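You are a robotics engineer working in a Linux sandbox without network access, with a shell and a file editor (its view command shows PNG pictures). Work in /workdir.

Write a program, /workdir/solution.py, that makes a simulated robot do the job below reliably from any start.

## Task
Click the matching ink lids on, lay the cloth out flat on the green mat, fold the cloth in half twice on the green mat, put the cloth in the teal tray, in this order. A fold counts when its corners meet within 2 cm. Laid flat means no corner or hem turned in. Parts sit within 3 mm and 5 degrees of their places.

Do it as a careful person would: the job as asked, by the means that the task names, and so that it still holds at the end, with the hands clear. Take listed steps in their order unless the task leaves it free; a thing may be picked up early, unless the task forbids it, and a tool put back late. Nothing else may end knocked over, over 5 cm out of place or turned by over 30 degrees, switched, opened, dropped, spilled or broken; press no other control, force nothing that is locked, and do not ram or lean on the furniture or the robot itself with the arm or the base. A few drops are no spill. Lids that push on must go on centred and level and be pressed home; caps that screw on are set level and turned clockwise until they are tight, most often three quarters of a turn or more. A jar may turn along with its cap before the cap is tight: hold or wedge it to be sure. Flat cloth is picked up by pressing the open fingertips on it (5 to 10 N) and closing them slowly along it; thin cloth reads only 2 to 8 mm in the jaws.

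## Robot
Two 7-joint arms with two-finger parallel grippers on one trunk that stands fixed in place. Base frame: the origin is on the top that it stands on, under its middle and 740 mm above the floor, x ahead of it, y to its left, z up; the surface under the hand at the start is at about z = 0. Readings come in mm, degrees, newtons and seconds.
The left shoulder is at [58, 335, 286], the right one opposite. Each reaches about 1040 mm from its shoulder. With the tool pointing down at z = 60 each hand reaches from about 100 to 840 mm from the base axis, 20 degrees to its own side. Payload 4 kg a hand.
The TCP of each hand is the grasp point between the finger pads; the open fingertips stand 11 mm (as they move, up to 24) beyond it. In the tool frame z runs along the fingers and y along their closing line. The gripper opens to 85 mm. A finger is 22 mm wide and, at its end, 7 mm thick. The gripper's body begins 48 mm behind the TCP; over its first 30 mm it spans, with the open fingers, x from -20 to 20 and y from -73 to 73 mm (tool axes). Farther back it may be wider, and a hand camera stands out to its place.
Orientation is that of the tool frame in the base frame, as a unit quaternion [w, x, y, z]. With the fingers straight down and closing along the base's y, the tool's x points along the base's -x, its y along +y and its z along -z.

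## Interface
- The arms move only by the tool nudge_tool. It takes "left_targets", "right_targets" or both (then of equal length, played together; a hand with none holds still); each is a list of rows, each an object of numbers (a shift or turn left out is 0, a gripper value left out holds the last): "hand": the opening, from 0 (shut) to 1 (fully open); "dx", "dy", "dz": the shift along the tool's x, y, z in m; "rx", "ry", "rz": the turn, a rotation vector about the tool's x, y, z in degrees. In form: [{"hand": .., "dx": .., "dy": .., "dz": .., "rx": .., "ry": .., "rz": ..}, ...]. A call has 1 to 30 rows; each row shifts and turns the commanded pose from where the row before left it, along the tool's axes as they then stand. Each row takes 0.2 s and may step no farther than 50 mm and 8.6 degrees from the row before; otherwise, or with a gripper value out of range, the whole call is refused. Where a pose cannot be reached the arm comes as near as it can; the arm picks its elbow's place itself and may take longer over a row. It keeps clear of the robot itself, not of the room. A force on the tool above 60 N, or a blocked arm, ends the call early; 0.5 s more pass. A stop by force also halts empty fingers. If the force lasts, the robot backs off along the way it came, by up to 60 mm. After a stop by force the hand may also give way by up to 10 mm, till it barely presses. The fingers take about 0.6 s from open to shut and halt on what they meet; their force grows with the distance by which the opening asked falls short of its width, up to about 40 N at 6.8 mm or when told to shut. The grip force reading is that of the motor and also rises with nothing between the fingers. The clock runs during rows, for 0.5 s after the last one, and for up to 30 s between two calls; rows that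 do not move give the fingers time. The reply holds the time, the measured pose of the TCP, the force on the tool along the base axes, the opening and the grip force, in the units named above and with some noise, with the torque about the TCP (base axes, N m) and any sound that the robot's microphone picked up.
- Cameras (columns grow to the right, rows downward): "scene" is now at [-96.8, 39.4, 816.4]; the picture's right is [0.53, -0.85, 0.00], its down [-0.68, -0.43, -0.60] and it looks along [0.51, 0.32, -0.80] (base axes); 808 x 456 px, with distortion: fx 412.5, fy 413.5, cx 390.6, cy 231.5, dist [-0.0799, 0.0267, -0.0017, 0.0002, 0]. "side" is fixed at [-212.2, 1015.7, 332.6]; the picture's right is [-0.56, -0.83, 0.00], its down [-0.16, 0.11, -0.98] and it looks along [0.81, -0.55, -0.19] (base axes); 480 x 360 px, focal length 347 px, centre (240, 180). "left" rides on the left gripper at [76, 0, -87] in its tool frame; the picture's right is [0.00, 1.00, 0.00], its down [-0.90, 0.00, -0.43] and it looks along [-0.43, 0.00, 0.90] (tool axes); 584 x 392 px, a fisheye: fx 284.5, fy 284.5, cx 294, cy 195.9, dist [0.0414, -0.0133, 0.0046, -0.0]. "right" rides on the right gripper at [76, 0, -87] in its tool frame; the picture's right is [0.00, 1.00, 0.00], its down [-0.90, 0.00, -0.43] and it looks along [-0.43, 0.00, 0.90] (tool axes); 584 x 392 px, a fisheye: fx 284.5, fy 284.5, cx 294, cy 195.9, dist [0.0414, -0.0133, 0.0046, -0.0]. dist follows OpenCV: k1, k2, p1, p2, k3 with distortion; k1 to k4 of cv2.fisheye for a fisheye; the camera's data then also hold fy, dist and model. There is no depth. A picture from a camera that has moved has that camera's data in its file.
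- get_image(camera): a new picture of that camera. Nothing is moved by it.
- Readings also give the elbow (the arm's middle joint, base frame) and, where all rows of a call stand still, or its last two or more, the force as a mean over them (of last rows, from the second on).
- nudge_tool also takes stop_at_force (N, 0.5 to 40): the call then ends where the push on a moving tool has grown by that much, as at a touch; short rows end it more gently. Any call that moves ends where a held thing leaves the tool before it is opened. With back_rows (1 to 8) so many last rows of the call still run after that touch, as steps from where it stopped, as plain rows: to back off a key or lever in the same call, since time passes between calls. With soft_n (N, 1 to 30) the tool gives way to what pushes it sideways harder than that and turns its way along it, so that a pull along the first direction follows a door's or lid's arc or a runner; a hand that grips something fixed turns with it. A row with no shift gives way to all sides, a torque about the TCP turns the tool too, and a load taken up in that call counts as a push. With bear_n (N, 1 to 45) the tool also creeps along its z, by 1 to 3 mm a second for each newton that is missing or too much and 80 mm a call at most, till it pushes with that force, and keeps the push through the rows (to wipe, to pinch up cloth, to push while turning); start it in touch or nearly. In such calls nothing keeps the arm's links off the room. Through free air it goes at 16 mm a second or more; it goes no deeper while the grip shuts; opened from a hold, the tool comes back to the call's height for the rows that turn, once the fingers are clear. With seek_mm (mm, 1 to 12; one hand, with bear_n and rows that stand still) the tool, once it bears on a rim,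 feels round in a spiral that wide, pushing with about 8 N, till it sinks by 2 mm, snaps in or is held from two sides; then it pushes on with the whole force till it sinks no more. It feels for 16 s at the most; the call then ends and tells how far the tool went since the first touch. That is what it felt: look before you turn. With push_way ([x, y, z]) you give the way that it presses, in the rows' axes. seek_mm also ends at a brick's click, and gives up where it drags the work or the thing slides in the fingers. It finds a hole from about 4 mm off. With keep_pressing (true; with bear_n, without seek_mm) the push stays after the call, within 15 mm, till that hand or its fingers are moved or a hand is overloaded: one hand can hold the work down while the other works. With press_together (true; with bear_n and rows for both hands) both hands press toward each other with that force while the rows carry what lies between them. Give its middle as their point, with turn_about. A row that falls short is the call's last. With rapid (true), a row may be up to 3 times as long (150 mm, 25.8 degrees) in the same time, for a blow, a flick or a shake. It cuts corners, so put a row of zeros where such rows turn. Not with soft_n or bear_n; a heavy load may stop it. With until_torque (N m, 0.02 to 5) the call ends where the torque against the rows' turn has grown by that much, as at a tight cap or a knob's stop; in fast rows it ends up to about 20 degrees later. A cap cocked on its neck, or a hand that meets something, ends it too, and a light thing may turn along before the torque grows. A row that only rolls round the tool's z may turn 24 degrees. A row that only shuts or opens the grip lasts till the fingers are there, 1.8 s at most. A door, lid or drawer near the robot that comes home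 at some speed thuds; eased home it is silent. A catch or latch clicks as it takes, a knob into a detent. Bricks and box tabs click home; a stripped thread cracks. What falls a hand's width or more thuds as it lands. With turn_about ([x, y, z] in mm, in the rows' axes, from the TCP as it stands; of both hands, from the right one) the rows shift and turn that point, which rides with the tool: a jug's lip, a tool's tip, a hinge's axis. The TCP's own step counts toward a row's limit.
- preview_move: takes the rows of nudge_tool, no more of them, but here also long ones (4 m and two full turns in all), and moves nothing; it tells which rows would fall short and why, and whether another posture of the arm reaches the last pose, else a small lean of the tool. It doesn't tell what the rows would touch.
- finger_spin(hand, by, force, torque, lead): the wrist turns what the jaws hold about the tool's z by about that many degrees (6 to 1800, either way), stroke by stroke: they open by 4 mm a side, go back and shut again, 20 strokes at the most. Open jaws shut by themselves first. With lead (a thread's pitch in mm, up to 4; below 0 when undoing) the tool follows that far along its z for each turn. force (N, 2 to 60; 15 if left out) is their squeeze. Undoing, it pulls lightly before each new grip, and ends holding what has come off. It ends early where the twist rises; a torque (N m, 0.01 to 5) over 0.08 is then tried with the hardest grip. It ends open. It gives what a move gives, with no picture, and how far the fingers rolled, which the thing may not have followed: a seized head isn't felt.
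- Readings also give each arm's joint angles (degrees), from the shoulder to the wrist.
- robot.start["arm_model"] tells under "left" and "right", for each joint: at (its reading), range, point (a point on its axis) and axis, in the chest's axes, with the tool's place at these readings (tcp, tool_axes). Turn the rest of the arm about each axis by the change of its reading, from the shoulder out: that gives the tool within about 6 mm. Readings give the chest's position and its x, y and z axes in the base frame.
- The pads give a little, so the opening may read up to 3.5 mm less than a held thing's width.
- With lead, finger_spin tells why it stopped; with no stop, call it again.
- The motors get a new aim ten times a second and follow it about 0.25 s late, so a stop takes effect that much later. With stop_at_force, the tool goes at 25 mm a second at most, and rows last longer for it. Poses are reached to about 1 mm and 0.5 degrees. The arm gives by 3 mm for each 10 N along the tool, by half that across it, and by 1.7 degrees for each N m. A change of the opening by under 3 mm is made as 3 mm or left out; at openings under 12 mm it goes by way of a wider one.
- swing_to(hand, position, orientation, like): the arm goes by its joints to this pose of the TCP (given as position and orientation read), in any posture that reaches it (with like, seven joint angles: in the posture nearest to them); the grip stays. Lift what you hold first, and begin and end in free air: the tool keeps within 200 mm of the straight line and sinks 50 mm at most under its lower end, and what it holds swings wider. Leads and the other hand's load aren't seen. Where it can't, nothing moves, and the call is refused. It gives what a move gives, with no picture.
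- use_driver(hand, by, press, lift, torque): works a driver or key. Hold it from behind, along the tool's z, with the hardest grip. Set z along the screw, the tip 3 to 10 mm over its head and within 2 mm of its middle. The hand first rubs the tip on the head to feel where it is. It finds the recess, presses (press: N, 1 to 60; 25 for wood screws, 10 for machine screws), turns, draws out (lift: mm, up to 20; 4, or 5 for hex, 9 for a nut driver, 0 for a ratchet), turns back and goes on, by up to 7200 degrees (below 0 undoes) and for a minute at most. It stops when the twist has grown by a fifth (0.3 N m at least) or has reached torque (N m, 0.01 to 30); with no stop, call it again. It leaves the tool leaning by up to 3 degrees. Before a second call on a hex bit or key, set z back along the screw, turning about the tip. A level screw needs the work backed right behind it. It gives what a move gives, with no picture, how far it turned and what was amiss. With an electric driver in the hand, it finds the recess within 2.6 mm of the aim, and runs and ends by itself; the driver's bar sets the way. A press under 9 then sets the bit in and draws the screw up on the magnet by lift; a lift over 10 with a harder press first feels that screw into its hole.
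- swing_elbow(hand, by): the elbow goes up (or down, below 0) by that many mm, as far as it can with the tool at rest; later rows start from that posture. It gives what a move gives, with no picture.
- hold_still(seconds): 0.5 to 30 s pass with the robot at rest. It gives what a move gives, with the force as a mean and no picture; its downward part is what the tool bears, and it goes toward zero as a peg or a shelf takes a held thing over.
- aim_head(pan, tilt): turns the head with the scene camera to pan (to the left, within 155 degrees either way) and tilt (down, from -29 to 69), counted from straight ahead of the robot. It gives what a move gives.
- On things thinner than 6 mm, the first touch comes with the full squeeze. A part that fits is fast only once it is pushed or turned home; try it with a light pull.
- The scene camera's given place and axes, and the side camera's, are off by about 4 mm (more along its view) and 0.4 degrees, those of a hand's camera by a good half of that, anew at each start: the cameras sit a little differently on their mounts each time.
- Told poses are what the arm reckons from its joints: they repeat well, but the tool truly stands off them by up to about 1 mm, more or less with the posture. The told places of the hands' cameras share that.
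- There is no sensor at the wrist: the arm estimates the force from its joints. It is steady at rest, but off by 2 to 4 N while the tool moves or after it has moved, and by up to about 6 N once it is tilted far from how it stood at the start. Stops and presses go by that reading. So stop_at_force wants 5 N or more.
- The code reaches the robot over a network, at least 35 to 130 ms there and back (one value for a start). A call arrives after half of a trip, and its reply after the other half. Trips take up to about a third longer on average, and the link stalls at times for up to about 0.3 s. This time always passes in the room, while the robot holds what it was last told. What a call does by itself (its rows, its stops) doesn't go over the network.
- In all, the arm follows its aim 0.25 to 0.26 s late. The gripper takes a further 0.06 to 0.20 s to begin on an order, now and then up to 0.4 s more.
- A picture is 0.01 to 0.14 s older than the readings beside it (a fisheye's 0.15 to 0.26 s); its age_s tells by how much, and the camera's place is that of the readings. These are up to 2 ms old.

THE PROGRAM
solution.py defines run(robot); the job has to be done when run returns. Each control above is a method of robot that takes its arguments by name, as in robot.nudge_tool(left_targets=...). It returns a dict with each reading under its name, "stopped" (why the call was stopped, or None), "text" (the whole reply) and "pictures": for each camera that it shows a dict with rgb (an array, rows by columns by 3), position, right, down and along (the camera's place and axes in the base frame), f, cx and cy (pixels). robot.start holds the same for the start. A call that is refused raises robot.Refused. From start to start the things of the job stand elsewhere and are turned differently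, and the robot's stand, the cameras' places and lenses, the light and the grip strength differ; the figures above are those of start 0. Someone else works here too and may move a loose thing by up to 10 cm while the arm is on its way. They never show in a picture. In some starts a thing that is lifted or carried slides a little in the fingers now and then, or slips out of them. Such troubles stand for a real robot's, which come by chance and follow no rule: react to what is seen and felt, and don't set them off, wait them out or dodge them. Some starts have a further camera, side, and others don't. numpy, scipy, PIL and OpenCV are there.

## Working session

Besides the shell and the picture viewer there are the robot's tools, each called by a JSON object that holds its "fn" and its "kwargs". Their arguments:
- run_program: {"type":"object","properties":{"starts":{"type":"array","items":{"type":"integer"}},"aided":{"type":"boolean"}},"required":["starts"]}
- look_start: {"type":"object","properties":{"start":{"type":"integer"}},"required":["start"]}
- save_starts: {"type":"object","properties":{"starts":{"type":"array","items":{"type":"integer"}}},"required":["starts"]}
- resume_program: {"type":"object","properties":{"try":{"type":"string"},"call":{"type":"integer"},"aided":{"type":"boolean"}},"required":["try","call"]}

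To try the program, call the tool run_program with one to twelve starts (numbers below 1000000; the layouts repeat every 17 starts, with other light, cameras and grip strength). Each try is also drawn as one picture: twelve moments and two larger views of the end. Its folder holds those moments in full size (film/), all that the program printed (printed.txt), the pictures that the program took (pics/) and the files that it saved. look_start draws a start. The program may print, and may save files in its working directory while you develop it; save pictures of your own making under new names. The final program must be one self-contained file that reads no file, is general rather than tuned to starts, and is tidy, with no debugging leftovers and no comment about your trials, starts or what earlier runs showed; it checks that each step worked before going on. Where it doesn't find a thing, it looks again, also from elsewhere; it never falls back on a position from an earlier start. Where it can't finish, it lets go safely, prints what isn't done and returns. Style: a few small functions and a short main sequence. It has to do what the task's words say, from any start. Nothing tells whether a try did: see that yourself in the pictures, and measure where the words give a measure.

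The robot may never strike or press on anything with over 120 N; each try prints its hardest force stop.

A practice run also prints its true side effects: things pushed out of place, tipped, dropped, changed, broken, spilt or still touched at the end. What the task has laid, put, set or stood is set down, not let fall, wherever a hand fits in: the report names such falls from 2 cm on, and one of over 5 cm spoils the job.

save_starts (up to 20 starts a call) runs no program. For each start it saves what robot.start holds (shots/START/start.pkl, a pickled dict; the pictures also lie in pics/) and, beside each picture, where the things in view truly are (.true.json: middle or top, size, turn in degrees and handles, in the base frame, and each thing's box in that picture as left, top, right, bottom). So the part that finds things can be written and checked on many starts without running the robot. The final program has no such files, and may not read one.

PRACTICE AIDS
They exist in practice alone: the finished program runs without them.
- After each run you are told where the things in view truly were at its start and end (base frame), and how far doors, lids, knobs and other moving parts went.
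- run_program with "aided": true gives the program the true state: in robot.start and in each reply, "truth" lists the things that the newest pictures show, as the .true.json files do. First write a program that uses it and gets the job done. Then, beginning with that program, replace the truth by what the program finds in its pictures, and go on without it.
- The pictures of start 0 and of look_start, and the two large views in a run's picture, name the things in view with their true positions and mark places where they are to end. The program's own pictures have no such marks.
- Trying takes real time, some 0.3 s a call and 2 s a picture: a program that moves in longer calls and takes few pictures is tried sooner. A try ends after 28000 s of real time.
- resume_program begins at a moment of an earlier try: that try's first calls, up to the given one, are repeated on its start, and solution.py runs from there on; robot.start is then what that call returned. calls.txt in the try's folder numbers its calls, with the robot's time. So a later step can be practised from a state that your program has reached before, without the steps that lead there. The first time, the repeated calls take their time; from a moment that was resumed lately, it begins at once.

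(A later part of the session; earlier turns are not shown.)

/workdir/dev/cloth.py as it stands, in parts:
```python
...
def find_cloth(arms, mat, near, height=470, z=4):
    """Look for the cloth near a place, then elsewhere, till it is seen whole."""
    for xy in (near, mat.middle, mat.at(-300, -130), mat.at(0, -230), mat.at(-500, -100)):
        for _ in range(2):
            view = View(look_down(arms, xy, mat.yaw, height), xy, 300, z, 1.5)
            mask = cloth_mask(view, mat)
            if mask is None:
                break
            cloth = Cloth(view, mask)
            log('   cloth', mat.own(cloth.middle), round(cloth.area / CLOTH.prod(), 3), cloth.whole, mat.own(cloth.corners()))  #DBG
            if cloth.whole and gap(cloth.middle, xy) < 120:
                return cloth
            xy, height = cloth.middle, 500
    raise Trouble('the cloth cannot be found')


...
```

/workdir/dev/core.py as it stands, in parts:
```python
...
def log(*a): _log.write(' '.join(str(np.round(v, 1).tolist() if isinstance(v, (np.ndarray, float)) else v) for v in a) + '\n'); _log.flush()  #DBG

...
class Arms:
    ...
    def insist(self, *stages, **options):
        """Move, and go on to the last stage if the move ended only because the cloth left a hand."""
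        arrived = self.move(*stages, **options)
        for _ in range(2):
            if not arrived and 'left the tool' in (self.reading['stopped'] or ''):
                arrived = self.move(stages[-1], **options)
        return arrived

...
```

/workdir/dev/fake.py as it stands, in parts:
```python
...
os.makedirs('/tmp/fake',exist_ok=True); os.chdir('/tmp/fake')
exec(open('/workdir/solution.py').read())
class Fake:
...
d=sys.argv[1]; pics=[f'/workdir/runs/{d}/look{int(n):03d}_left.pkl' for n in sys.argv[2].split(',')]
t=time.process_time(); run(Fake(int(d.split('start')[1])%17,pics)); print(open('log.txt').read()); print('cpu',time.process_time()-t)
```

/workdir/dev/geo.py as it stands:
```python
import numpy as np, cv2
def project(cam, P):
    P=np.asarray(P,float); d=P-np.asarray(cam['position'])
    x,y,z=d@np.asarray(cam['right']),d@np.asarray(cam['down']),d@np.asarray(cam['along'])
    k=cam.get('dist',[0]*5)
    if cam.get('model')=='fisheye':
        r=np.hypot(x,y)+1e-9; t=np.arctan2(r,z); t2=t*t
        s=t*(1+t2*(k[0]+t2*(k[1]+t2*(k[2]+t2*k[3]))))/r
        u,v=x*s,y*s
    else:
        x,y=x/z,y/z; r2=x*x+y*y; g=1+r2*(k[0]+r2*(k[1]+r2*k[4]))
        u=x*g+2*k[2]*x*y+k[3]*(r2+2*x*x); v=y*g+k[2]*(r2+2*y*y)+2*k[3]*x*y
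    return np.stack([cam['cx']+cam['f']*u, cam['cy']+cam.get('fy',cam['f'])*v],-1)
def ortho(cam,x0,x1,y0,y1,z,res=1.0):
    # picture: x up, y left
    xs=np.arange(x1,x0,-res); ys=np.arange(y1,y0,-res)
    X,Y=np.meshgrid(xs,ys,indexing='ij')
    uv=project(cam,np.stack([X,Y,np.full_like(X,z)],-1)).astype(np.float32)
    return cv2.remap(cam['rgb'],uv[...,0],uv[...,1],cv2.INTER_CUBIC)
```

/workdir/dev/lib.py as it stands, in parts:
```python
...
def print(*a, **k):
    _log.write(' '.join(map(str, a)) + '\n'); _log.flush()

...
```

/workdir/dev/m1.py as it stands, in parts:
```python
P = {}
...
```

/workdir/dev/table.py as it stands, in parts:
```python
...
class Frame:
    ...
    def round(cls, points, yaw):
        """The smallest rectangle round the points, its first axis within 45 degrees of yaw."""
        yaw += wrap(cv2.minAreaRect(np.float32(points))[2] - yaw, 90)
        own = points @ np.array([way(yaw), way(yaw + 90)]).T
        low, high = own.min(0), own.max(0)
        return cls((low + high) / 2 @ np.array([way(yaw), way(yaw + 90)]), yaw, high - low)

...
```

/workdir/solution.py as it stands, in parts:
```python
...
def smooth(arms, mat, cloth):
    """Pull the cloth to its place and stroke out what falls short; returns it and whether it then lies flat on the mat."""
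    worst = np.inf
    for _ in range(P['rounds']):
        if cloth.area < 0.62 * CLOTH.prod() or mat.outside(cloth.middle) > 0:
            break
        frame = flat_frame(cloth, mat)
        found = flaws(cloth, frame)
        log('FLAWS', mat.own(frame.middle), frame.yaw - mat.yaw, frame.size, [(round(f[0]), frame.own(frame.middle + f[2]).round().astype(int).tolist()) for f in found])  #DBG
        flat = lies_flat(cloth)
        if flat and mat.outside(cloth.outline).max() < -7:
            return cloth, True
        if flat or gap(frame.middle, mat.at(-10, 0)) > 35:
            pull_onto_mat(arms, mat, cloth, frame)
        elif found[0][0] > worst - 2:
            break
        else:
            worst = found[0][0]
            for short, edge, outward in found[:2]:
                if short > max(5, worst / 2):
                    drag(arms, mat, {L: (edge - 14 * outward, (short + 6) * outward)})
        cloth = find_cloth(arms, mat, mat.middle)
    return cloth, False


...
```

```bash
cd /workdir; grep -E "FLAWS|flat\?|PASS|STAGE|FAILED" /tmp/fake/log.txt | cut -c1-150 | head -12; python3 - <<'E'
import re
s=open('/workdir/solution.py').read().replace("max() < -7","max() < 0")
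open('/tmp/sol_t.py','w').write(s)
f=open('/workdir/dev/fake.py').read().replace('/workdir/solution.py','/tmp/sol_t.py').replace("print(open('log.txt').read())","pass")
open('/tmp/fake_t.py','w').write(f)
E
python3 /tmp/fake_t.py 037_start6 2,4,6,8,21,34,44; grep -A40 "STAGE FLAT" /tmp/fake/log.txt | sed 's/F=\[[^]]*\]//g; s/gf=[0-9.]*//g' | cut -c1-150
```

```text
PASS [-1.0, 0.0] [[-425.0, -169.0], [-406.0, -17.0]]
PASS [0.0, 1.0] [[-298.0, -59.0], [-518.0, -72.0]]
FLAWS [-35.5, -4.3] 0.8 [275.0, 312.0] [(11, [1, 1]), (7, [-1, 1]), (3, [0, 1]), (1, [-1, -1]), (1, [1, 0]), (0, [-1, 0]), (0, [1, -1]), (-1, [0, -1])
   flat? [293.9, 276.9, 298.9, 260.1] 18.1 10.4
FLAWS [-42.7, 13.9] 1.3 [275.0, 312.0] [(0, [-1, -1]), (-2, [1, 0]), (-2, [-1, 0]), (-2, [0, 1]), (-3, [0, -1]), (-3, [1, -1]), (-4, [1, 1]), (-4, [-1
   flat? [314.2, 273.8, 312.0, 275.8] 1.2 5.2
FLAWS [-42.7, 13.9] 1.3 [275.0, 312.0] [(0, [-1, -1]), (-2, [1, 0]), (-2, [-1, 0]), (-2, [0, 1]), (-3, [0, -1]), (-3, [1, -1]), (-4, [1, 1]), (-4, [-1
   flat? [314.2, 273.8, 312.0, 275.8] 1.2 5.2
FLAWS [-42.7, 13.9] 1.3 [275.0, 312.0] [(0, [-1, -1]), (-2, [1, 0]), (-2, [-1, 0]), (-2, [0, 1]), (-3, [0, -1]), (-3, [1, -1]), (-4, [1, 1]), (-4, [-1
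   flat? [314.2, 273.8, 312.0, 275.8] 1.2 5.2
FLAWS [-42.7, 13.9] 1.3 [275.0, 312.0] [(0, [-1, -1]), (-2, [1, 0]), (-2, [-1, 0]), (-2, [0, 1]), (-3, [0, -1]), (-3, [1, -1]), (-4, [1, 1]), (-4, [-1
   flat? [314.2, 273.8, 312.0, 275.8] 1.2 5.2
cpu 1.8519077370000003
STAGE FLAT
[47] t=74.0 r n=17 p=[543.6, 388.0, 74.6, 46.5, 31.0, 0.0]  w=50.0  l n=17 p=[713.6, 567.4, 72.4, 46.5, -0.0, -0.0]  w=50.0  ['']
[48] t=75.1 r n=3 p=[543.9, 388.2, 22.7, 46.5, 30.0, 0.0]  w=50.0  l n=3 p=[713.6, 567.4, 20.4, 46.5, -0.0, -0.0]  w=50.0  ['']
[49] t=77.4 r n=9 p=[543.9, 388.2, 26.3, 46.5, 30.0, 0.0]  w=2.2  l n=9 p=[713.6, 567.4, 24.0, 46.5, -0.0, -0.0]  w=2.2  ['']
GRIP [(2.2, np.float64(30.0)), (2.2, np.float64(0.0))]
[50] t=79.5 r n=8 p=[490.4, 435.0, 211.7, 46.5, 38.0, 0.0]  w=2.2  l n=8 p=[662.1, 616.2, 210.0, 46.5, -0.0, -0.0]  w=2.2  ['']
[51] t=83.0 r n=15 p=[623.7, 312.6, 34.3, 46.5, 30.0, 0.0]  w=2.2  l n=15 p=[791.2, 489.3, 33.3, 46.5, 8.0, -0.0]  w=2.2  ['']
[52] t=83.7 l n=1 p=[791.2, 489.3, 33.3, 46.5, 8.0, -0.0]  w=40.0  r n=1 p=[623.7, 312.6, 34.3, 46.5, 30.0, 0.0]  w=40.0  ['']
[53] t=85.0 l n=4 p=[787.2, 488.6, 130.0, 46.5, 8.0, -0.0]  w=40.0  r n=4 p=[623.7, 312.6, 130.0, 46.5, 30.0, 0.0]  w=40.0  ['']
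[54] t=88.3 l n=14 p=[648.8, 419.3, 301.1, 45.3, 10.0, -0.0]  w=85.0  r n=14 p=[330.0, -200.0, 244.0, 20.0, -0.0, -0.0]  w=85.0  ['']
[55] picture left None None None
   cloth [-42.9, 14.1] 1.0 True [[-172.8, -144.3], [99.9, -136.0], [89.6, 174.9], [-185.1, 168.7]]
STAGE STRIP
[56] t=91.6 l n=14 p=[745.6, 370.7, 68.8, -43.6, 0.0, 0.0]  w=70.0  ['']
[57] t=92.7 l n=3 p=[745.6, 370.7, 16.8, -43.6, 0.0, 0.0]  w=70.0  ['']
[58] t=95.0 l n=9 p=[745.6, 370.7, 25.0, -43.6, 0.0, 0.0]  w=2.2  ['']
GRIP [(2.2, np.float64(0.0))]
[59] t=96.3 l n=4 p=[736.9, 379.0, 69.0, -43.6, 0.0, 0.0]  w=2.2  ['']
[60] t=97.0 l n=1 p=[736.9, 379.0, 68.2, -43.6, 0.0, 0.0]  w=26.000000000000004  ['']
[61] t=98.3 l n=4 p=[715.2, 399.7, 48.2, -43.6, 0.0, 0.0]  w=26.000000000000004  ['']
[62] t=99.2 l n=2 p=[715.2, 399.7, 49.0, -43.6, 0.0, 0.0]  w=2.2  ['']
GRIP 2.2
[63] t=100.3 l n=3 p=[707.9, 406.6, 89.0, -43.6, 0.0, 0.0]  w=2.2  ['']
[64] t=101.0 l n=1 p=[707.9, 406.6, 87.9, -43.6, 0.0, 0.0]  w=30.000000000000004  ['']
[65] t=102.5 l n=5 p=[681.8, 431.4, 54.9, -43.6, 0.0, 0.0]  w=30.000000000000004  ['']
[66] t=103.4 l n=2 p=[681.8, 431.4, 56.0, -43.6, 0.0, 0.0]  w=2.2  ['']
GRIP 2.2
[67] t=105.1 l n=6 p=[681.8, 431.4, 212.7, -43.6, 0.0, 0.0]  w=2.2  ['']
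[68] t=108.0 l n=12 p=[530.0, 626.1, 209.7, 45.3, -0.0, -0.0]  w=2.2  ['']
[69] picture side None None None
[70] t=112.5 l n=20 p=[721.8, 436.1, 36.0, 45.3, -0.0, -0.0]  w=2.2  ['']
[71] t=113.2 l n=1 p=[721.8, 436.1, 34.9, 45.3, -0.0, -0.0]  w=30.000000000000004  ['']
[72] t=114.7 l n=5 p=[750.2, 407.9, 36.9, 45.3, -0.0, -0.0]  w=30.000000000000004  ['']
[73] t=115.4 l n=1 p=[750.2, 407.9, 36.9, 45.3, -0.0, -0.0]  w=30.000000000000004  ['']
[74] t=116.7 l n=4 p=[750.2, 407.9, 130.0, 45.3, -0.0, -0.0]  w=30.000000000000004  ['']
[75] t=118.0 l n=4 p=[621.1, 448.1, 201.1, 45.3, 10.0, -0.0]  w=85.0  r n=4 p=[330.0, -200.0, 244.0, 20.0, -0.0, -0.0]  w=85.0  ['']
[76] picture left None None None
   cloth [-42.8, 14.2] 1.0 True [[-171.9, -143.5], [98.6, -135.2], [89.4, 174.6], [-185.3, 166.3]]
STAGE PACKET
```

{"fn": "run_program", "kwargs": {"starts": [0,1,3,4,5,6,7,8,11,12,13,15], "aided": true}}

```text
start 0: the program ran to its end; ended at 267 s after 121 calls; force stops 0; side effects: none; picture: runs/038_start0/film.png
truly, at the start (base frame, mm): ink pad block middle [408.0, 327.0, 13.0], turned -143.0 degrees; red ink pad lid middle [235.0, 298.0, 8.0], turned -52.0 degrees; green ink pad lid middle [386.0, 438.0, 8.0], turned -139.0 degrees; blue ink pad lid middle [290.0, 369.0, 8.0], turned 104.0 degrees; cloth middle [532.0, 186.0, 18.0], its own corners [[568.0, 146.0, 3.0], [477.0, 78.0, 9.0], [415.0, 255.0, 1.0], [614.0, 254.0, 40.0]], 28% lying open; green mat top [677.0, 500.0, 2.0], turned -135.0 degrees; cloth tray top [847.0, 781.0, 4.0], turned -138.0 degrees
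truly, at the end (base frame, mm): ink pad block middle [408.0, 327.0, 13.0], turned -143.0 degrees; red ink pad lid middle [235.0, 298.0, 8.0], turned -52.0 degrees; green ink pad lid middle [386.0, 438.0, 8.0], turned -139.0 degrees; blue ink pad lid middle [290.0, 369.0, 8.0], turned 104.0 degrees; cloth middle [702.0, 484.0, 9.0], its own corners [[621.0, 534.0, 13.0], [629.0, 507.0, 3.0], [632.0, 503.0, 3.0], [623.0, 524.0, 15.0]], 26% lying open; green mat top [677.0, 500.0, 2.0], turned -135.0 degrees; cloth tray top [847.0, 781.0, 4.0], turned -138.0 degrees

start 1: the program ran to its end; ended at 360 s after 167 calls; force stops 0; side effects: none; picture: runs/038_start1/film.png
truly, at the start (base frame, mm): ink pad block middle [363.0, 317.0, 13.0], turned 52.0 degrees; red ink pad lid middle [507.0, 352.0, 8.0], turned 130.0 degrees; green ink pad lid middle [449.0, 441.0, 9.0], turned -60.0 degrees; blue ink pad lid middle [233.0, 311.0, 8.0], turned -33.0 degrees; cloth middle [550.0, 144.0, 18.0], its own corners [[617.0, 91.0, 1.0], [548.0, 20.0, 1.0], [426.0, 128.0, 15.0], [573.0, 268.0, 2.0]], 36% lying open; green mat top [677.0, 500.0, 2.0], turned -135.0 degrees; cloth tray top [901.0, 737.0, 4.0], turned -135.0 degrees
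truly, at the end (base frame, mm): ink pad block middle [363.0, 317.0, 13.0], turned 52.0 degrees; red ink pad lid middle [507.0, 352.0, 8.0], turned 130.0 degrees; green ink pad lid middle [449.0, 441.0, 9.0], turned -60.0 degrees; blue ink pad lid middle [233.0, 311.0, 8.0], turned -33.0 degrees; cloth middle [684.0, 489.0, 6.0], its own corners [[589.0, 521.0, 9.0], [589.0, 515.0, 3.0], [592.0, 502.0, 3.0], [592.0, 509.0, 13.0]], 27% lying open; green mat top [677.0, 500.0, 2.0], turned -135.0 degrees; cloth tray top [901.0, 737.0, 4.0], turned -135.0 degrees; teal tray middle [901.0, 737.0, 13.0], turned -135.0 degrees

start 3: the program ran to its end; ended at 278 s after 133 calls; force stops 0; side effects: none; picture: runs/038_start3/film.png
truly, at the start (base frame, mm): ink pad block middle [356.0, 371.0, 13.0], turned -134.0 degrees; red ink pad lid middle [211.0, 338.0, 8.0], turned -61.0 degrees; green ink pad lid middle [330.0, 474.0, 8.0], turned -105.0 degrees; blue ink pad lid middle [279.0, 420.0, 8.0], turned 149.0 degrees; cloth middle [541.0, 203.0, 19.0], its own corners [[579.0, 148.0, 1.0], [493.0, 109.0, 1.0], [429.0, 236.0, 1.0], [623.0, 327.0, 4.0]], 33% lying open; green mat top [641.0, 535.0, 2.0], turned -135.0 degrees; cloth tray top [822.0, 819.0, 4.0], turned -135.0 degrees
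truly, at the end (base frame, mm): ink pad block middle [356.0, 371.0, 13.0], turned -134.0 degrees; red ink pad lid middle [211.0, 338.0, 8.0], turned -61.0 degrees; green ink pad lid middle [326.0, 472.0, 8.0], turned -105.0 degrees; blue ink pad lid middle [279.0, 420.0, 8.0], turned 149.0 degrees; cloth middle [620.0, 556.0, 4.0], its own corners [[823.0, 550.0, 10.0], [636.0, 355.0, 20.0], [425.0, 558.0, 7.0], [635.0, 716.0, 3.0]], 92% lying open; green mat top [641.0, 535.0, 2.0], turned -135.0 degrees; cloth tray top [822.0, 819.0, 4.0], turned -135.0 degrees

start 4: the program ran to its end; ended at 242 s after 110 calls; force stops 0; side effects: none; picture: runs/038_start4/film.png
truly, at the start (base frame, mm): ink pad block middle [404.0, 295.0, 13.0], turned -137.0 degrees; red ink pad lid middle [287.0, 338.0, 8.0], turned 115.0 degrees; green ink pad lid middle [426.0, 419.0, 8.0], turned -146.0 degrees; blue ink pad lid middle [328.0, 399.0, 8.0], turned 117.0 degrees; cloth middle [553.0, 163.0, 17.0], its own corners [[583.0, 116.0, 3.0], [492.0, 55.0, 20.0], [439.0, 244.0, 17.0], [622.0, 190.0, 38.0]], 26% lying open; green mat top [677.0, 500.0, 2.0], turned -135.0 degrees; cloth tray top [878.0, 755.0, 4.0], turned -138.0 degrees
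truly, at the end (base frame, mm): ink pad block middle [404.0, 295.0, 13.0], turned -137.0 degrees; red ink pad lid middle [287.0, 338.0, 8.0], turned 115.0 degrees; green ink pad lid middle [426.0, 419.0, 8.0], turned -146.0 degrees; blue ink pad lid middle [328.0, 399.0, 8.0], turned 117.0 degrees; cloth middle [725.0, 447.0, 9.0], its own corners [[903.0, 397.0, 1.0], [741.0, 317.0, 3.0], [533.0, 456.0, 3.0], [717.0, 641.0, 10.0]], 76% lying open; green mat top [677.0, 500.0, 2.0], turned -135.0 degrees; cloth tray top [878.0, 755.0, 4.0], turned -138.0 degrees

start 5: the program ran to its end; ended at 154 s after 68 calls; force stops 0; side effects: none; picture: runs/038_start5/film.png
truly, at the start (base frame, mm): ink pad block middle [419.0, 309.0, 13.0], turned -136.0 degrees; red ink pad lid middle [306.0, 335.0, 8.0], turned 18.0 degrees; green ink pad lid middle [405.0, 440.0, 8.0], turned -148.0 degrees; blue ink pad lid middle [335.0, 404.0, 8.0], turned 142.0 degrees; cloth middle [570.0, 156.0, 17.0], its own corners [[628.0, 110.0, 1.0], [542.0, 54.0, 1.0], [456.0, 177.0, 9.0], [624.0, 246.0, 3.0]], 33% lying open; green mat top [677.0, 500.0, 2.0], turned -135.0 degrees; cloth tray top [885.0, 737.0, 4.0], turned -135.0 degrees
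truly, at the end (base frame, mm): ink pad block middle [419.0, 309.0, 13.0], turned -136.0 degrees; red ink pad lid middle [306.0, 335.0, 8.0], turned 18.0 degrees; green ink pad lid middle [405.0, 440.0, 8.0], turned -148.0 degrees; blue ink pad lid middle [335.0, 404.0, 8.0], turned 142.0 degrees; cloth middle [567.0, 620.0, 16.0], its own corners [[599.0, 646.0, 4.0], [614.0, 643.0, 6.0], [584.0, 452.0, 12.0], [675.0, 673.0, 3.0]], 32% lying open; green mat top [677.0, 500.0, 2.0], turned -135.0 degrees; cloth tray top [885.0, 737.0, 4.0], turned -135.0 degrees

start 6: the program ran to its end; ended at 233 s after 98 calls; force stops 0; side effects: none; picture: runs/038_start6/film.png
truly, at the start (base frame, mm): ink pad block middle [422.0, 308.0, 13.0], turned -132.0 degrees; red ink pad lid middle [294.0, 296.0, 8.0], turned -1.0 degrees; green ink pad lid middle [398.0, 469.0, 8.0], turned -170.0 degrees; blue ink pad lid middle [345.0, 378.0, 8.0], turned -127.0 degrees; cloth middle [510.0, 174.0, 19.0], its own corners [[578.0, 130.0, 1.0], [493.0, 73.0, 1.0], [384.0, 180.0, 1.0], [574.0, 274.0, 2.0]], 32% lying open; green mat top [677.0, 500.0, 2.0], turned -135.0 degrees; cloth tray top [897.0, 734.0, 4.0], turned -132.0 degrees
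truly, at the end (base frame, mm): ink pad block middle [422.0, 308.0, 13.0], turned -132.0 degrees; red ink pad lid middle [294.0, 296.0, 8.0], turned -1.0 degrees; green ink pad lid middle [398.0, 469.0, 8.0], turned -170.0 degrees; blue ink pad lid middle [345.0, 378.0, 8.0], turned -127.0 degrees; cloth middle [683.0, 466.0, 4.0], its own corners [[888.0, 444.0, 1.0], [682.0, 279.0, 3.0], [477.0, 486.0, 3.0], [674.0, 673.0, 4.0]], 97% lying open; green mat top [677.0, 500.0, 2.0], turned -135.0 degrees; cloth tray top [897.0, 734.0, 4.0], turned -132.0 degrees

start 7: the program ran to its end; ended at 117 s after 63 calls; force stops 0; side effects: none; picture: runs/038_start7/film.png
truly, at the start (base frame, mm): ink pad block middle [414.0, 316.0, 13.0], turned 54.0 degrees; red ink pad lid middle [252.0, 330.0, 8.0], turned 32.0 degrees; green ink pad lid middle [414.0, 436.0, 8.0], turned -145.0 degrees; blue ink pad lid middle [362.0, 386.0, 8.0], turned -162.0 degrees; cloth middle [538.0, 204.0, 19.0], its own corners [[587.0, 141.0, 1.0], [499.0, 115.0, 3.0], [416.0, 234.0, 22.0], [596.0, 227.0, 3.0]], 23% lying open; green mat top [677.0, 500.0, 2.0], turned -135.0 degrees; cloth tray top [885.0, 737.0, 4.0], turned -135.0 degrees
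truly, at the end (base frame, mm): ink pad block middle [414.0, 316.0, 13.0], turned 54.0 degrees; red ink pad lid middle [252.0, 330.0, 8.0], turned 32.0 degrees; green ink pad lid middle [414.0, 436.0, 8.0], turned -145.0 degrees; blue ink pad lid middle [362.0, 386.0, 8.0], turned -162.0 degrees; cloth middle [496.0, 99.0, 4.0], its own corners [[697.0, 131.0, 1.0], [550.0, -97.0, 3.0], [344.0, 95.0, 1.0], [431.0, 289.0, 2.0]], 87% lying open; green mat top [677.0, 500.0, 2.0], turned -135.0 degrees; cloth tray top [885.0, 737.0, 4.0], turned -135.0 degrees

start 8: the program ran to its end; ended at 166 s after 76 calls; force stops 0; side effects: none; picture: runs/038_start8/film.png
truly, at the start (base frame, mm): ink pad block middle [417.0, 302.0, 13.0], turned -133.0 degrees; red ink pad lid middle [298.0, 323.0, 8.0], turned 101.0 degrees; green ink pad lid middle [417.0, 412.0, 8.0], turned 107.0 degrees; blue ink pad lid middle [339.0, 392.0, 8.0], turned -154.0 degrees; cloth middle [592.0, 162.0, 18.0], its own corners [[632.0, 98.0, 1.0], [537.0, 74.0, 1.0], [471.0, 209.0, 1.0], [685.0, 295.0, 20.0]], 32% lying open; green mat top [677.0, 500.0, 2.0], turned -135.0 degrees; cloth tray top [893.0, 745.0, 4.0], turned -135.0 degrees
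truly, at the end (base frame, mm): ink pad block middle [417.0, 302.0, 13.0], turned -133.0 degrees; red ink pad lid middle [298.0, 323.0, 8.0], turned 101.0 degrees; green ink pad lid middle [417.0, 412.0, 8.0], turned 107.0 degrees; blue ink pad lid middle [339.0, 392.0, 8.0], turned -154.0 degrees; cloth middle [718.0, 463.0, 9.0], its own corners [[618.0, 487.0, 6.0], [624.0, 492.0, 3.0], [644.0, 498.0, 3.0], [631.0, 461.0, 5.0]], 26% lying open; green mat top [677.0, 500.0, 2.0], turned -135.0 degrees; cloth tray top [893.0, 745.0, 4.0], turned -135.0 degrees; teal tray middle [893.0, 745.0, 13.0], turned -135.0 degrees

start 11: the program ran to its end; ended at 283 s after 130 calls; force stops 0; side effects: none; picture: runs/038_start11/film.png
truly, at the start (base frame, mm): ink pad block middle [373.0, 261.0, 13.0], turned -135.0 degrees; red ink pad lid middle [254.0, 317.0, 8.0], turned 170.0 degrees; green ink pad lid middle [352.0, 401.0, 8.0], turned -54.0 degrees; blue ink pad lid middle [328.0, 337.0, 8.0], turned -130.0 degrees; cloth middle [542.0, 132.0, 21.0], its own corners [[608.0, 92.0, 3.0], [525.0, 32.0, 1.0], [418.0, 123.0, 15.0], [590.0, 238.0, 2.0]], 28% lying open; green mat top [641.0, 464.0, 2.0], turned -135.0 degrees; cloth tray top [840.0, 727.0, 4.0], turned -136.0 degrees
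truly, at the end (base frame, mm): ink pad block middle [373.0, 261.0, 13.0], turned -135.0 degrees; red ink pad lid middle [254.0, 317.0, 8.0], turned 170.0 degrees; green ink pad lid middle [352.0, 401.0, 8.0], turned -54.0 degrees; blue ink pad lid middle [328.0, 337.0, 8.0], turned -130.0 degrees; cloth middle [621.0, 489.0, 16.0], its own corners [[553.0, 581.0, 6.0], [581.0, 622.0, 8.0], [539.0, 486.0, 4.0], [590.0, 475.0, 9.0]], 26% lying open; green mat top [641.0, 464.0, 2.0], turned -135.0 degrees; cloth tray top [840.0, 727.0, 4.0], turned -136.0 degrees; teal tray middle [840.0, 727.0, 13.0], turned -136.0 degrees

start 12: the program ran to its end; ended at 128 s after 55 calls; force stops 0; side effects: none; picture: runs/038_start12/film.png
truly, at the start (base frame, mm): ink pad block middle [397.0, 331.0, 13.0], turned -140.0 degrees; red ink pad lid middle [277.0, 320.0, 8.0], turned -37.0 degrees; green ink pad lid middle [404.0, 449.0, 8.0], turned 46.0 degrees; blue ink pad lid middle [323.0, 391.0, 8.0], turned -116.0 degrees; cloth middle [539.0, 164.0, 16.0], its own corners [[584.0, 116.0, 1.0], [505.0, 39.0, 1.0], [447.0, 204.0, 1.0], [661.0, 251.0, 7.0]], 35% lying open; green mat top [677.0, 500.0, 2.0], turned -135.0 degrees; cloth tray top [879.0, 748.0, 4.0], turned -132.0 degrees
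truly, at the end (base frame, mm): ink pad block middle [397.0, 331.0, 13.0], turned -140.0 degrees; red ink pad lid middle [277.0, 320.0, 8.0], turned -37.0 degrees; green ink pad lid middle [404.0, 449.0, 8.0], turned 46.0 degrees; blue ink pad lid middle [323.0, 391.0, 8.0], turned -116.0 degrees; cloth middle [745.0, 371.0, 10.0], its own corners [[662.0, 346.0, 12.0], [668.0, 222.0, 1.0], [647.0, 500.0, 3.0], [896.0, 475.0, 3.0]], 52% lying open; green mat top [677.0, 500.0, 2.0], turned -135.0 degrees; cloth tray top [879.0, 748.0, 4.0], turned -132.0 degrees

start 13: the program ran to its end; ended at 307 s after 135 calls; force stops 0; side effects: none; picture: runs/038_start13/film.png
truly, at the start (base frame, mm): ink pad block middle [385.0, 306.0, 13.0], turned -141.0 degrees; red ink pad lid middle [287.0, 339.0, 8.0], turned -144.0 degrees; green ink pad lid middle [400.0, 450.0, 8.0], turned -148.0 degrees; blue ink pad lid middle [337.0, 394.0, 8.0], turned 126.0 degrees; cloth middle [538.0, 204.0, 19.0], its own corners [[587.0, 141.0, 1.0], [499.0, 115.0, 3.0], [416.0, 234.0, 22.0], [596.0, 227.0, 3.0]], 23% lying open; green mat top [677.0, 500.0, 2.0], turned -135.0 degrees; cloth tray top [885.0, 737.0, 4.0], turned -135.0 degrees
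truly, at the end (base frame, mm): ink pad block middle [385.0, 306.0, 13.0], turned -141.0 degrees; red ink pad lid middle [287.0, 339.0, 8.0], turned -144.0 degrees; green ink pad lid middle [400.0, 450.0, 8.0], turned -148.0 degrees; blue ink pad lid middle [337.0, 394.0, 8.0], turned 126.0 degrees; cloth middle [675.0, 500.0, 16.0], its own corners [[658.0, 593.0, 7.0], [635.0, 551.0, 3.0], [598.0, 468.0, 6.0], [607.0, 477.0, 14.0]], 30% lying open; green mat top [677.0, 500.0, 2.0], turned -135.0 degrees; cloth tray top [885.0, 737.0, 4.0], turned -135.0 degrees; teal tray middle [885.0, 737.0, 13.0], turned -135.0 degrees

start 15: the program ran to its end; ended at 177 s after 82 calls; force stops 0; side effects: none; picture: runs/038_start15/film.png
truly, at the start (base frame, mm): ink pad block middle [379.0, 293.0, 13.0], turned -131.0 degrees; red ink pad lid middle [241.0, 335.0, 8.0], turned 48.0 degrees; green ink pad lid middle [345.0, 403.0, 8.0], turned 50.0 degrees; blue ink pad lid middle [246.0, 223.0, 8.0], turned 37.0 degrees; cloth middle [546.0, 151.0, 19.0], its own corners [[620.0, 107.0, 1.0], [564.0, 18.0, 1.0], [423.0, 131.0, 24.0], [556.0, 275.0, 2.0]], 32% lying open; green mat top [641.0, 464.0, 2.0], turned -135.0 degrees; cloth tray top [845.0, 718.0, 4.0], turned -133.0 degrees
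truly, at the end (base frame, mm): ink pad block middle [379.0, 293.0, 13.0], turned -131.0 degrees; red ink pad lid middle [241.0, 335.0, 8.0], turned 48.0 degrees; green ink pad lid middle [345.0, 403.0, 8.0], turned 50.0 degrees; blue ink pad lid middle [246.0, 223.0, 8.0], turned 37.0 degrees; cloth middle [647.0, 470.0, 10.0], its own corners [[578.0, 574.0, 3.0], [580.0, 540.0, 3.0], [600.0, 496.0, 3.0], [556.0, 488.0, 5.0]], 30% lying open; green mat top [641.0, 464.0, 2.0], turned -135.0 degrees; cloth tray top [845.0, 718.0, 4.0], turned -133.0 degrees; teal tray middle [845.0, 718.0, 13.0], turned -133.0 degrees
```

```bash
cd /workdir; cat > dev/story.py <<'E'
# python3 dev/story.py RUN : short account of each start
import sys,glob,re,ast,numpy as np
for d in sorted(glob.glob(f'runs/{sys.argv[1]}_*'),key=lambda d:int(d.split('start')[1])):
    if len(sys.argv)>2 and d.split('start')[1] not in sys.argv[2].split(','): continue
    out=[];last=None;n=0
    for l in open(d+'/log.txt'):
        m=re.match(r'\[(\d+)\]',l)
        if m: n=m.group(1)
        if l.startswith('PARAM'): P=ast.literal_eval(l[6:]); out.append(' '.join(f'{k}={v if not isinstance(v,list) else str(v[-1]).replace(" ","")}' for k,v in P.items() if k not in('passes','rounds'))+'\n   ')
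        elif 'picture left' in l and '[[' in l:
            m=re.search(r'(\[\[.*\]\]) (\S+) (\S+)',l); last=np.array(eval(m.group(1)))
        elif l.startswith('   cloth'): out.append(f"{n}:{l.split(']')[1].split()[0]}")
        elif l.startswith('PASS'): out.append('P'+{'[-1.0, 0.0]':'-a','[1.0, 0.0]':'+a','[0.0, 1.0]':'+b','[0.0, -1.0]':'-b'}[re.match(r'PASS (\[.*?\])',l).group(1).replace('-0.0','0.0')])
        elif l.startswith('GRIP'): out.append('g'+'/'.join(re.findall(r'(?:GRIP |\[\(|, \()([\d.]+)',l)))
        elif 'left the tool' in l: out.append('SLIP')
        elif 'leant' in l or 'blocked' in l or '60 N' in l and 'passed' in l: out.append('KNOCK@'+n)
        elif l.startswith('STAGE') or l.startswith('FAILED'):
            g=lambda i,j: round(float(np.linalg.norm(last[i]-last[j])))
            out.append(l.strip().replace('STAGE ','\n    ')+(' '+str({f'{i}{j}':g(i,j) for i in range(4) for j in range(i) if g(i,j)<120}).replace("'",'') if 'STRIP' in l or 'PACKET' in l or 'TRAY' in l else ''))
    print(d.split('_')[1],' '.join(out))
E
sed -i "s/round(cloth.area \/ CLOTH.prod(), 3)/f'{100 * cloth.area \/ CLOTH.prod():.0f}'/" dev/cloth.py; python3 dev/story.py 038
```

```text
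start0 inset=15 opening=50 slack=22 tilt=20 release=70 walk=(65,10,32,30,36) sweep=(-80,12)
    8:0.3 P-a g3.7/4.4 22:0.7 P+b g5.9/6.3 37:0.9 43:1.0 49:1.0 51:1.0 57:1.0 59:1.0 61:1.0 63:1.0 69:1.0 71:1.0 P-b g3.7/1.9 83:0.9 89:1.0 
    FLAT g2.2/2.2 98:0.5 
    STRIP {21: 13, 30: 4} g3.3 g3.3 g3.0 119:0.3 121:0.3 
    PACKET {10: 30, 20: 34, 21: 5, 30: 10, 31: 22, 32: 26}
start1 inset=15 opening=50 slack=22 tilt=20 release=50 walk=(65,10,32,30,36) sweep=(-50,12)
    8:0.3 P-a g3.2/2.3 22:0.7 P-b g8.7/3.2 34:0.8 41:0.9 51:0.8 57:0.9 67:0.8 73:0.9 P+b g3.2/6.4 85:0.8 91:0.9 101:0.9 111:0.9 117:0.9 P-b g2.3/2.3 131:0.9 137:1.0 
    FLAT g2.3/2.3 146:0.5 
    STRIP {21: 5, 30: 7} g2.3 g3.7 g3.7 167:0.3 
    PACKET {10: 8, 20: 20, 21: 13, 30: 13, 31: 12, 32: 12}
start3 inset=20 opening=50 slack=22 tilt=30 release=50 walk=(65,10,32,30,36) sweep=(-80,12)
    8:0.3 P-a g6.5/2.4 22:0.6 P+b g5.3/2.4 37:0.7 43:0.9 49:1.0 55:1.0 61:1.0 67:1.0 73:1.0 P-b g5.3/6.5 87:0.8 93:1.0 103:0.9 P+b g2.7/5.6 117:0.9 123:1.0 133:0.9 FAILED the cloth does not lie flat
start4 inset=15 opening=50 slack=12 tilt=20 release=50 walk=(65,10,38,30,36) sweep=(-50,12)
    8:0.3 P-a g6.5/1.7 22:0.6 P+b g6.5/2.9 37:0.8 43:0.9 53:1.0 59:1.0 61:1.0 P-b g1.9/4.3 73:0.9 79:1.0 81:1.0 
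    FLAT 87:1.0 
    STRIP {} g3.1 g0.0 g0.0 108:0.7 110:0.8 
    PACKET {}
start5 inset=20 opening=42 slack=12 tilt=20 release=50 walk=(65,10,32,30,36) sweep=(-80,12)
    8:0.3 P-a g2.0/4.0 22:0.7 P-b g5.9/3.6 34:0.8 40:1.0 
    FLAT 45:1.0 
    STRIP {} g3.6 g2.0 g0.7 SLIP 66:0.2 68:0.2 
    PACKET {10: 15, 30: 81, 31: 68}
start6 inset=15 opening=42 slack=22 tilt=30 release=70 walk=(65,10,32,30,36) sweep=(-80,12)
    8:0.3 P-a g3.7/3.3 22:0.9 P-b g3.7/3.0 37:0.8 43:1.0 45:1.0 P+b g2.2/3.0 60:1.0 66:1.0 72:1.1 74:1.1 P-b g8.1/3.0 86:0.9 92:1.0 98:1.0 FAILED the cloth does not lie flat
start7 inset=15 opening=42 slack=12 tilt=30 release=70 walk=(65,10,32,30,36) sweep=(-80,12)
    8:0.2 P-a g2.8/6.8 22:0.6 P+b 31:0.5 33:0.6 P-a g2.4/11.6 47:0.9 P-b KNOCK@49 KNOCK@50 53:0.2 55:0.9 57:0.1 59:0.8 61:0.8 63:0.9 FAILED the cloth does not lie flat
start8 inset=20 opening=42 slack=22 tilt=20 release=70 walk=(65,10,38,30,36) sweep=(-80,12)
    8:0.3 P-a g4.7/2.0 22:0.7 P+b g3.9/2.0 34:0.8 40:1.0 46:1.0 
    FLAT g1.6/2.3 55:0.5 
    STRIP {21: 20, 30: 6} g8.2 g3.1 g3.1 76:0.3 
    PACKET {10: 8, 20: 28, 21: 21, 30: 29, 31: 32, 32: 39}
start11 inset=15 opening=50 slack=12 tilt=30 release=50 walk=(65,10,32,30,36) sweep=(-50,12)
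    8:0.3 P-a g5.2/7.6 22:0.8 P+b g5.6/4.3 36:0.8 42:0.9 52:0.8 58:0.9 64:1.0 74:1.0 80:1.0 P-b g4.0/5.6 94:0.9 100:1.0 
    FLAT g2.3/5.9 109:0.5 
    STRIP {21: 5, 30: 5} g8.5 g3.2 g2.3 130:0.3 
    PACKET {10: 50, 20: 96, 30: 112, 32: 52}
start12 inset=20 opening=50 slack=22 tilt=30 release=70 walk=(65,10,38,30,36) sweep=(-50,12)
    8:0.3 P-b g7.6/5.7 21:0.5 23:0.5 P+a 31:0.6 33:0.6 P-b g4.0/2.1 45:0.5 P+a 53:0.5 55:0.5 FAILED the cloth does not lie flat
start13 inset=15 opening=42 slack=12 tilt=20 release=50 walk=(65,10,38,30,36) sweep=(-80,12)
    8:0.2 P-a g4.8/2.9 22:0.6 P+b g8.3/2.9 36:0.8 42:0.9 52:0.8 P-b g4.8/4.8 67:0.9 73:1.0 79:1.0 85:1.0 P+b g2.9/4.8 99:1.0 105:1.0 
    FLAT g2.4/6.1 114:0.5 
    STRIP {21: 7, 30: 12} g8.3 g3.2 g1.9 135:0.3 
    PACKET {10: 48, 21: 91, 31: 80, 32: 15}
start15 inset=15 opening=42 slack=12 tilt=30 release=50 walk=(65,10,32,30,36) sweep=(-50,12)
    8:0.3 P-a g4.8/3.6 22:0.8 P-b g11.5/2.3 36:0.8 42:1.0 52:1.0 
    FLAT g2.1/4.8 61:0.5 
    STRIP {21: 23, 30: 5} g10.7 g3.6 g11.5 82:0.3 
    PACKET {10: 34, 20: 81, 21: 48, 30: 89, 31: 57, 32: 45}
```

```bash
cd /workdir; python3 dev/grid.py 038 left 185 0,1,3,6,11,13 5:15 200
```

```text
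(no output)
```

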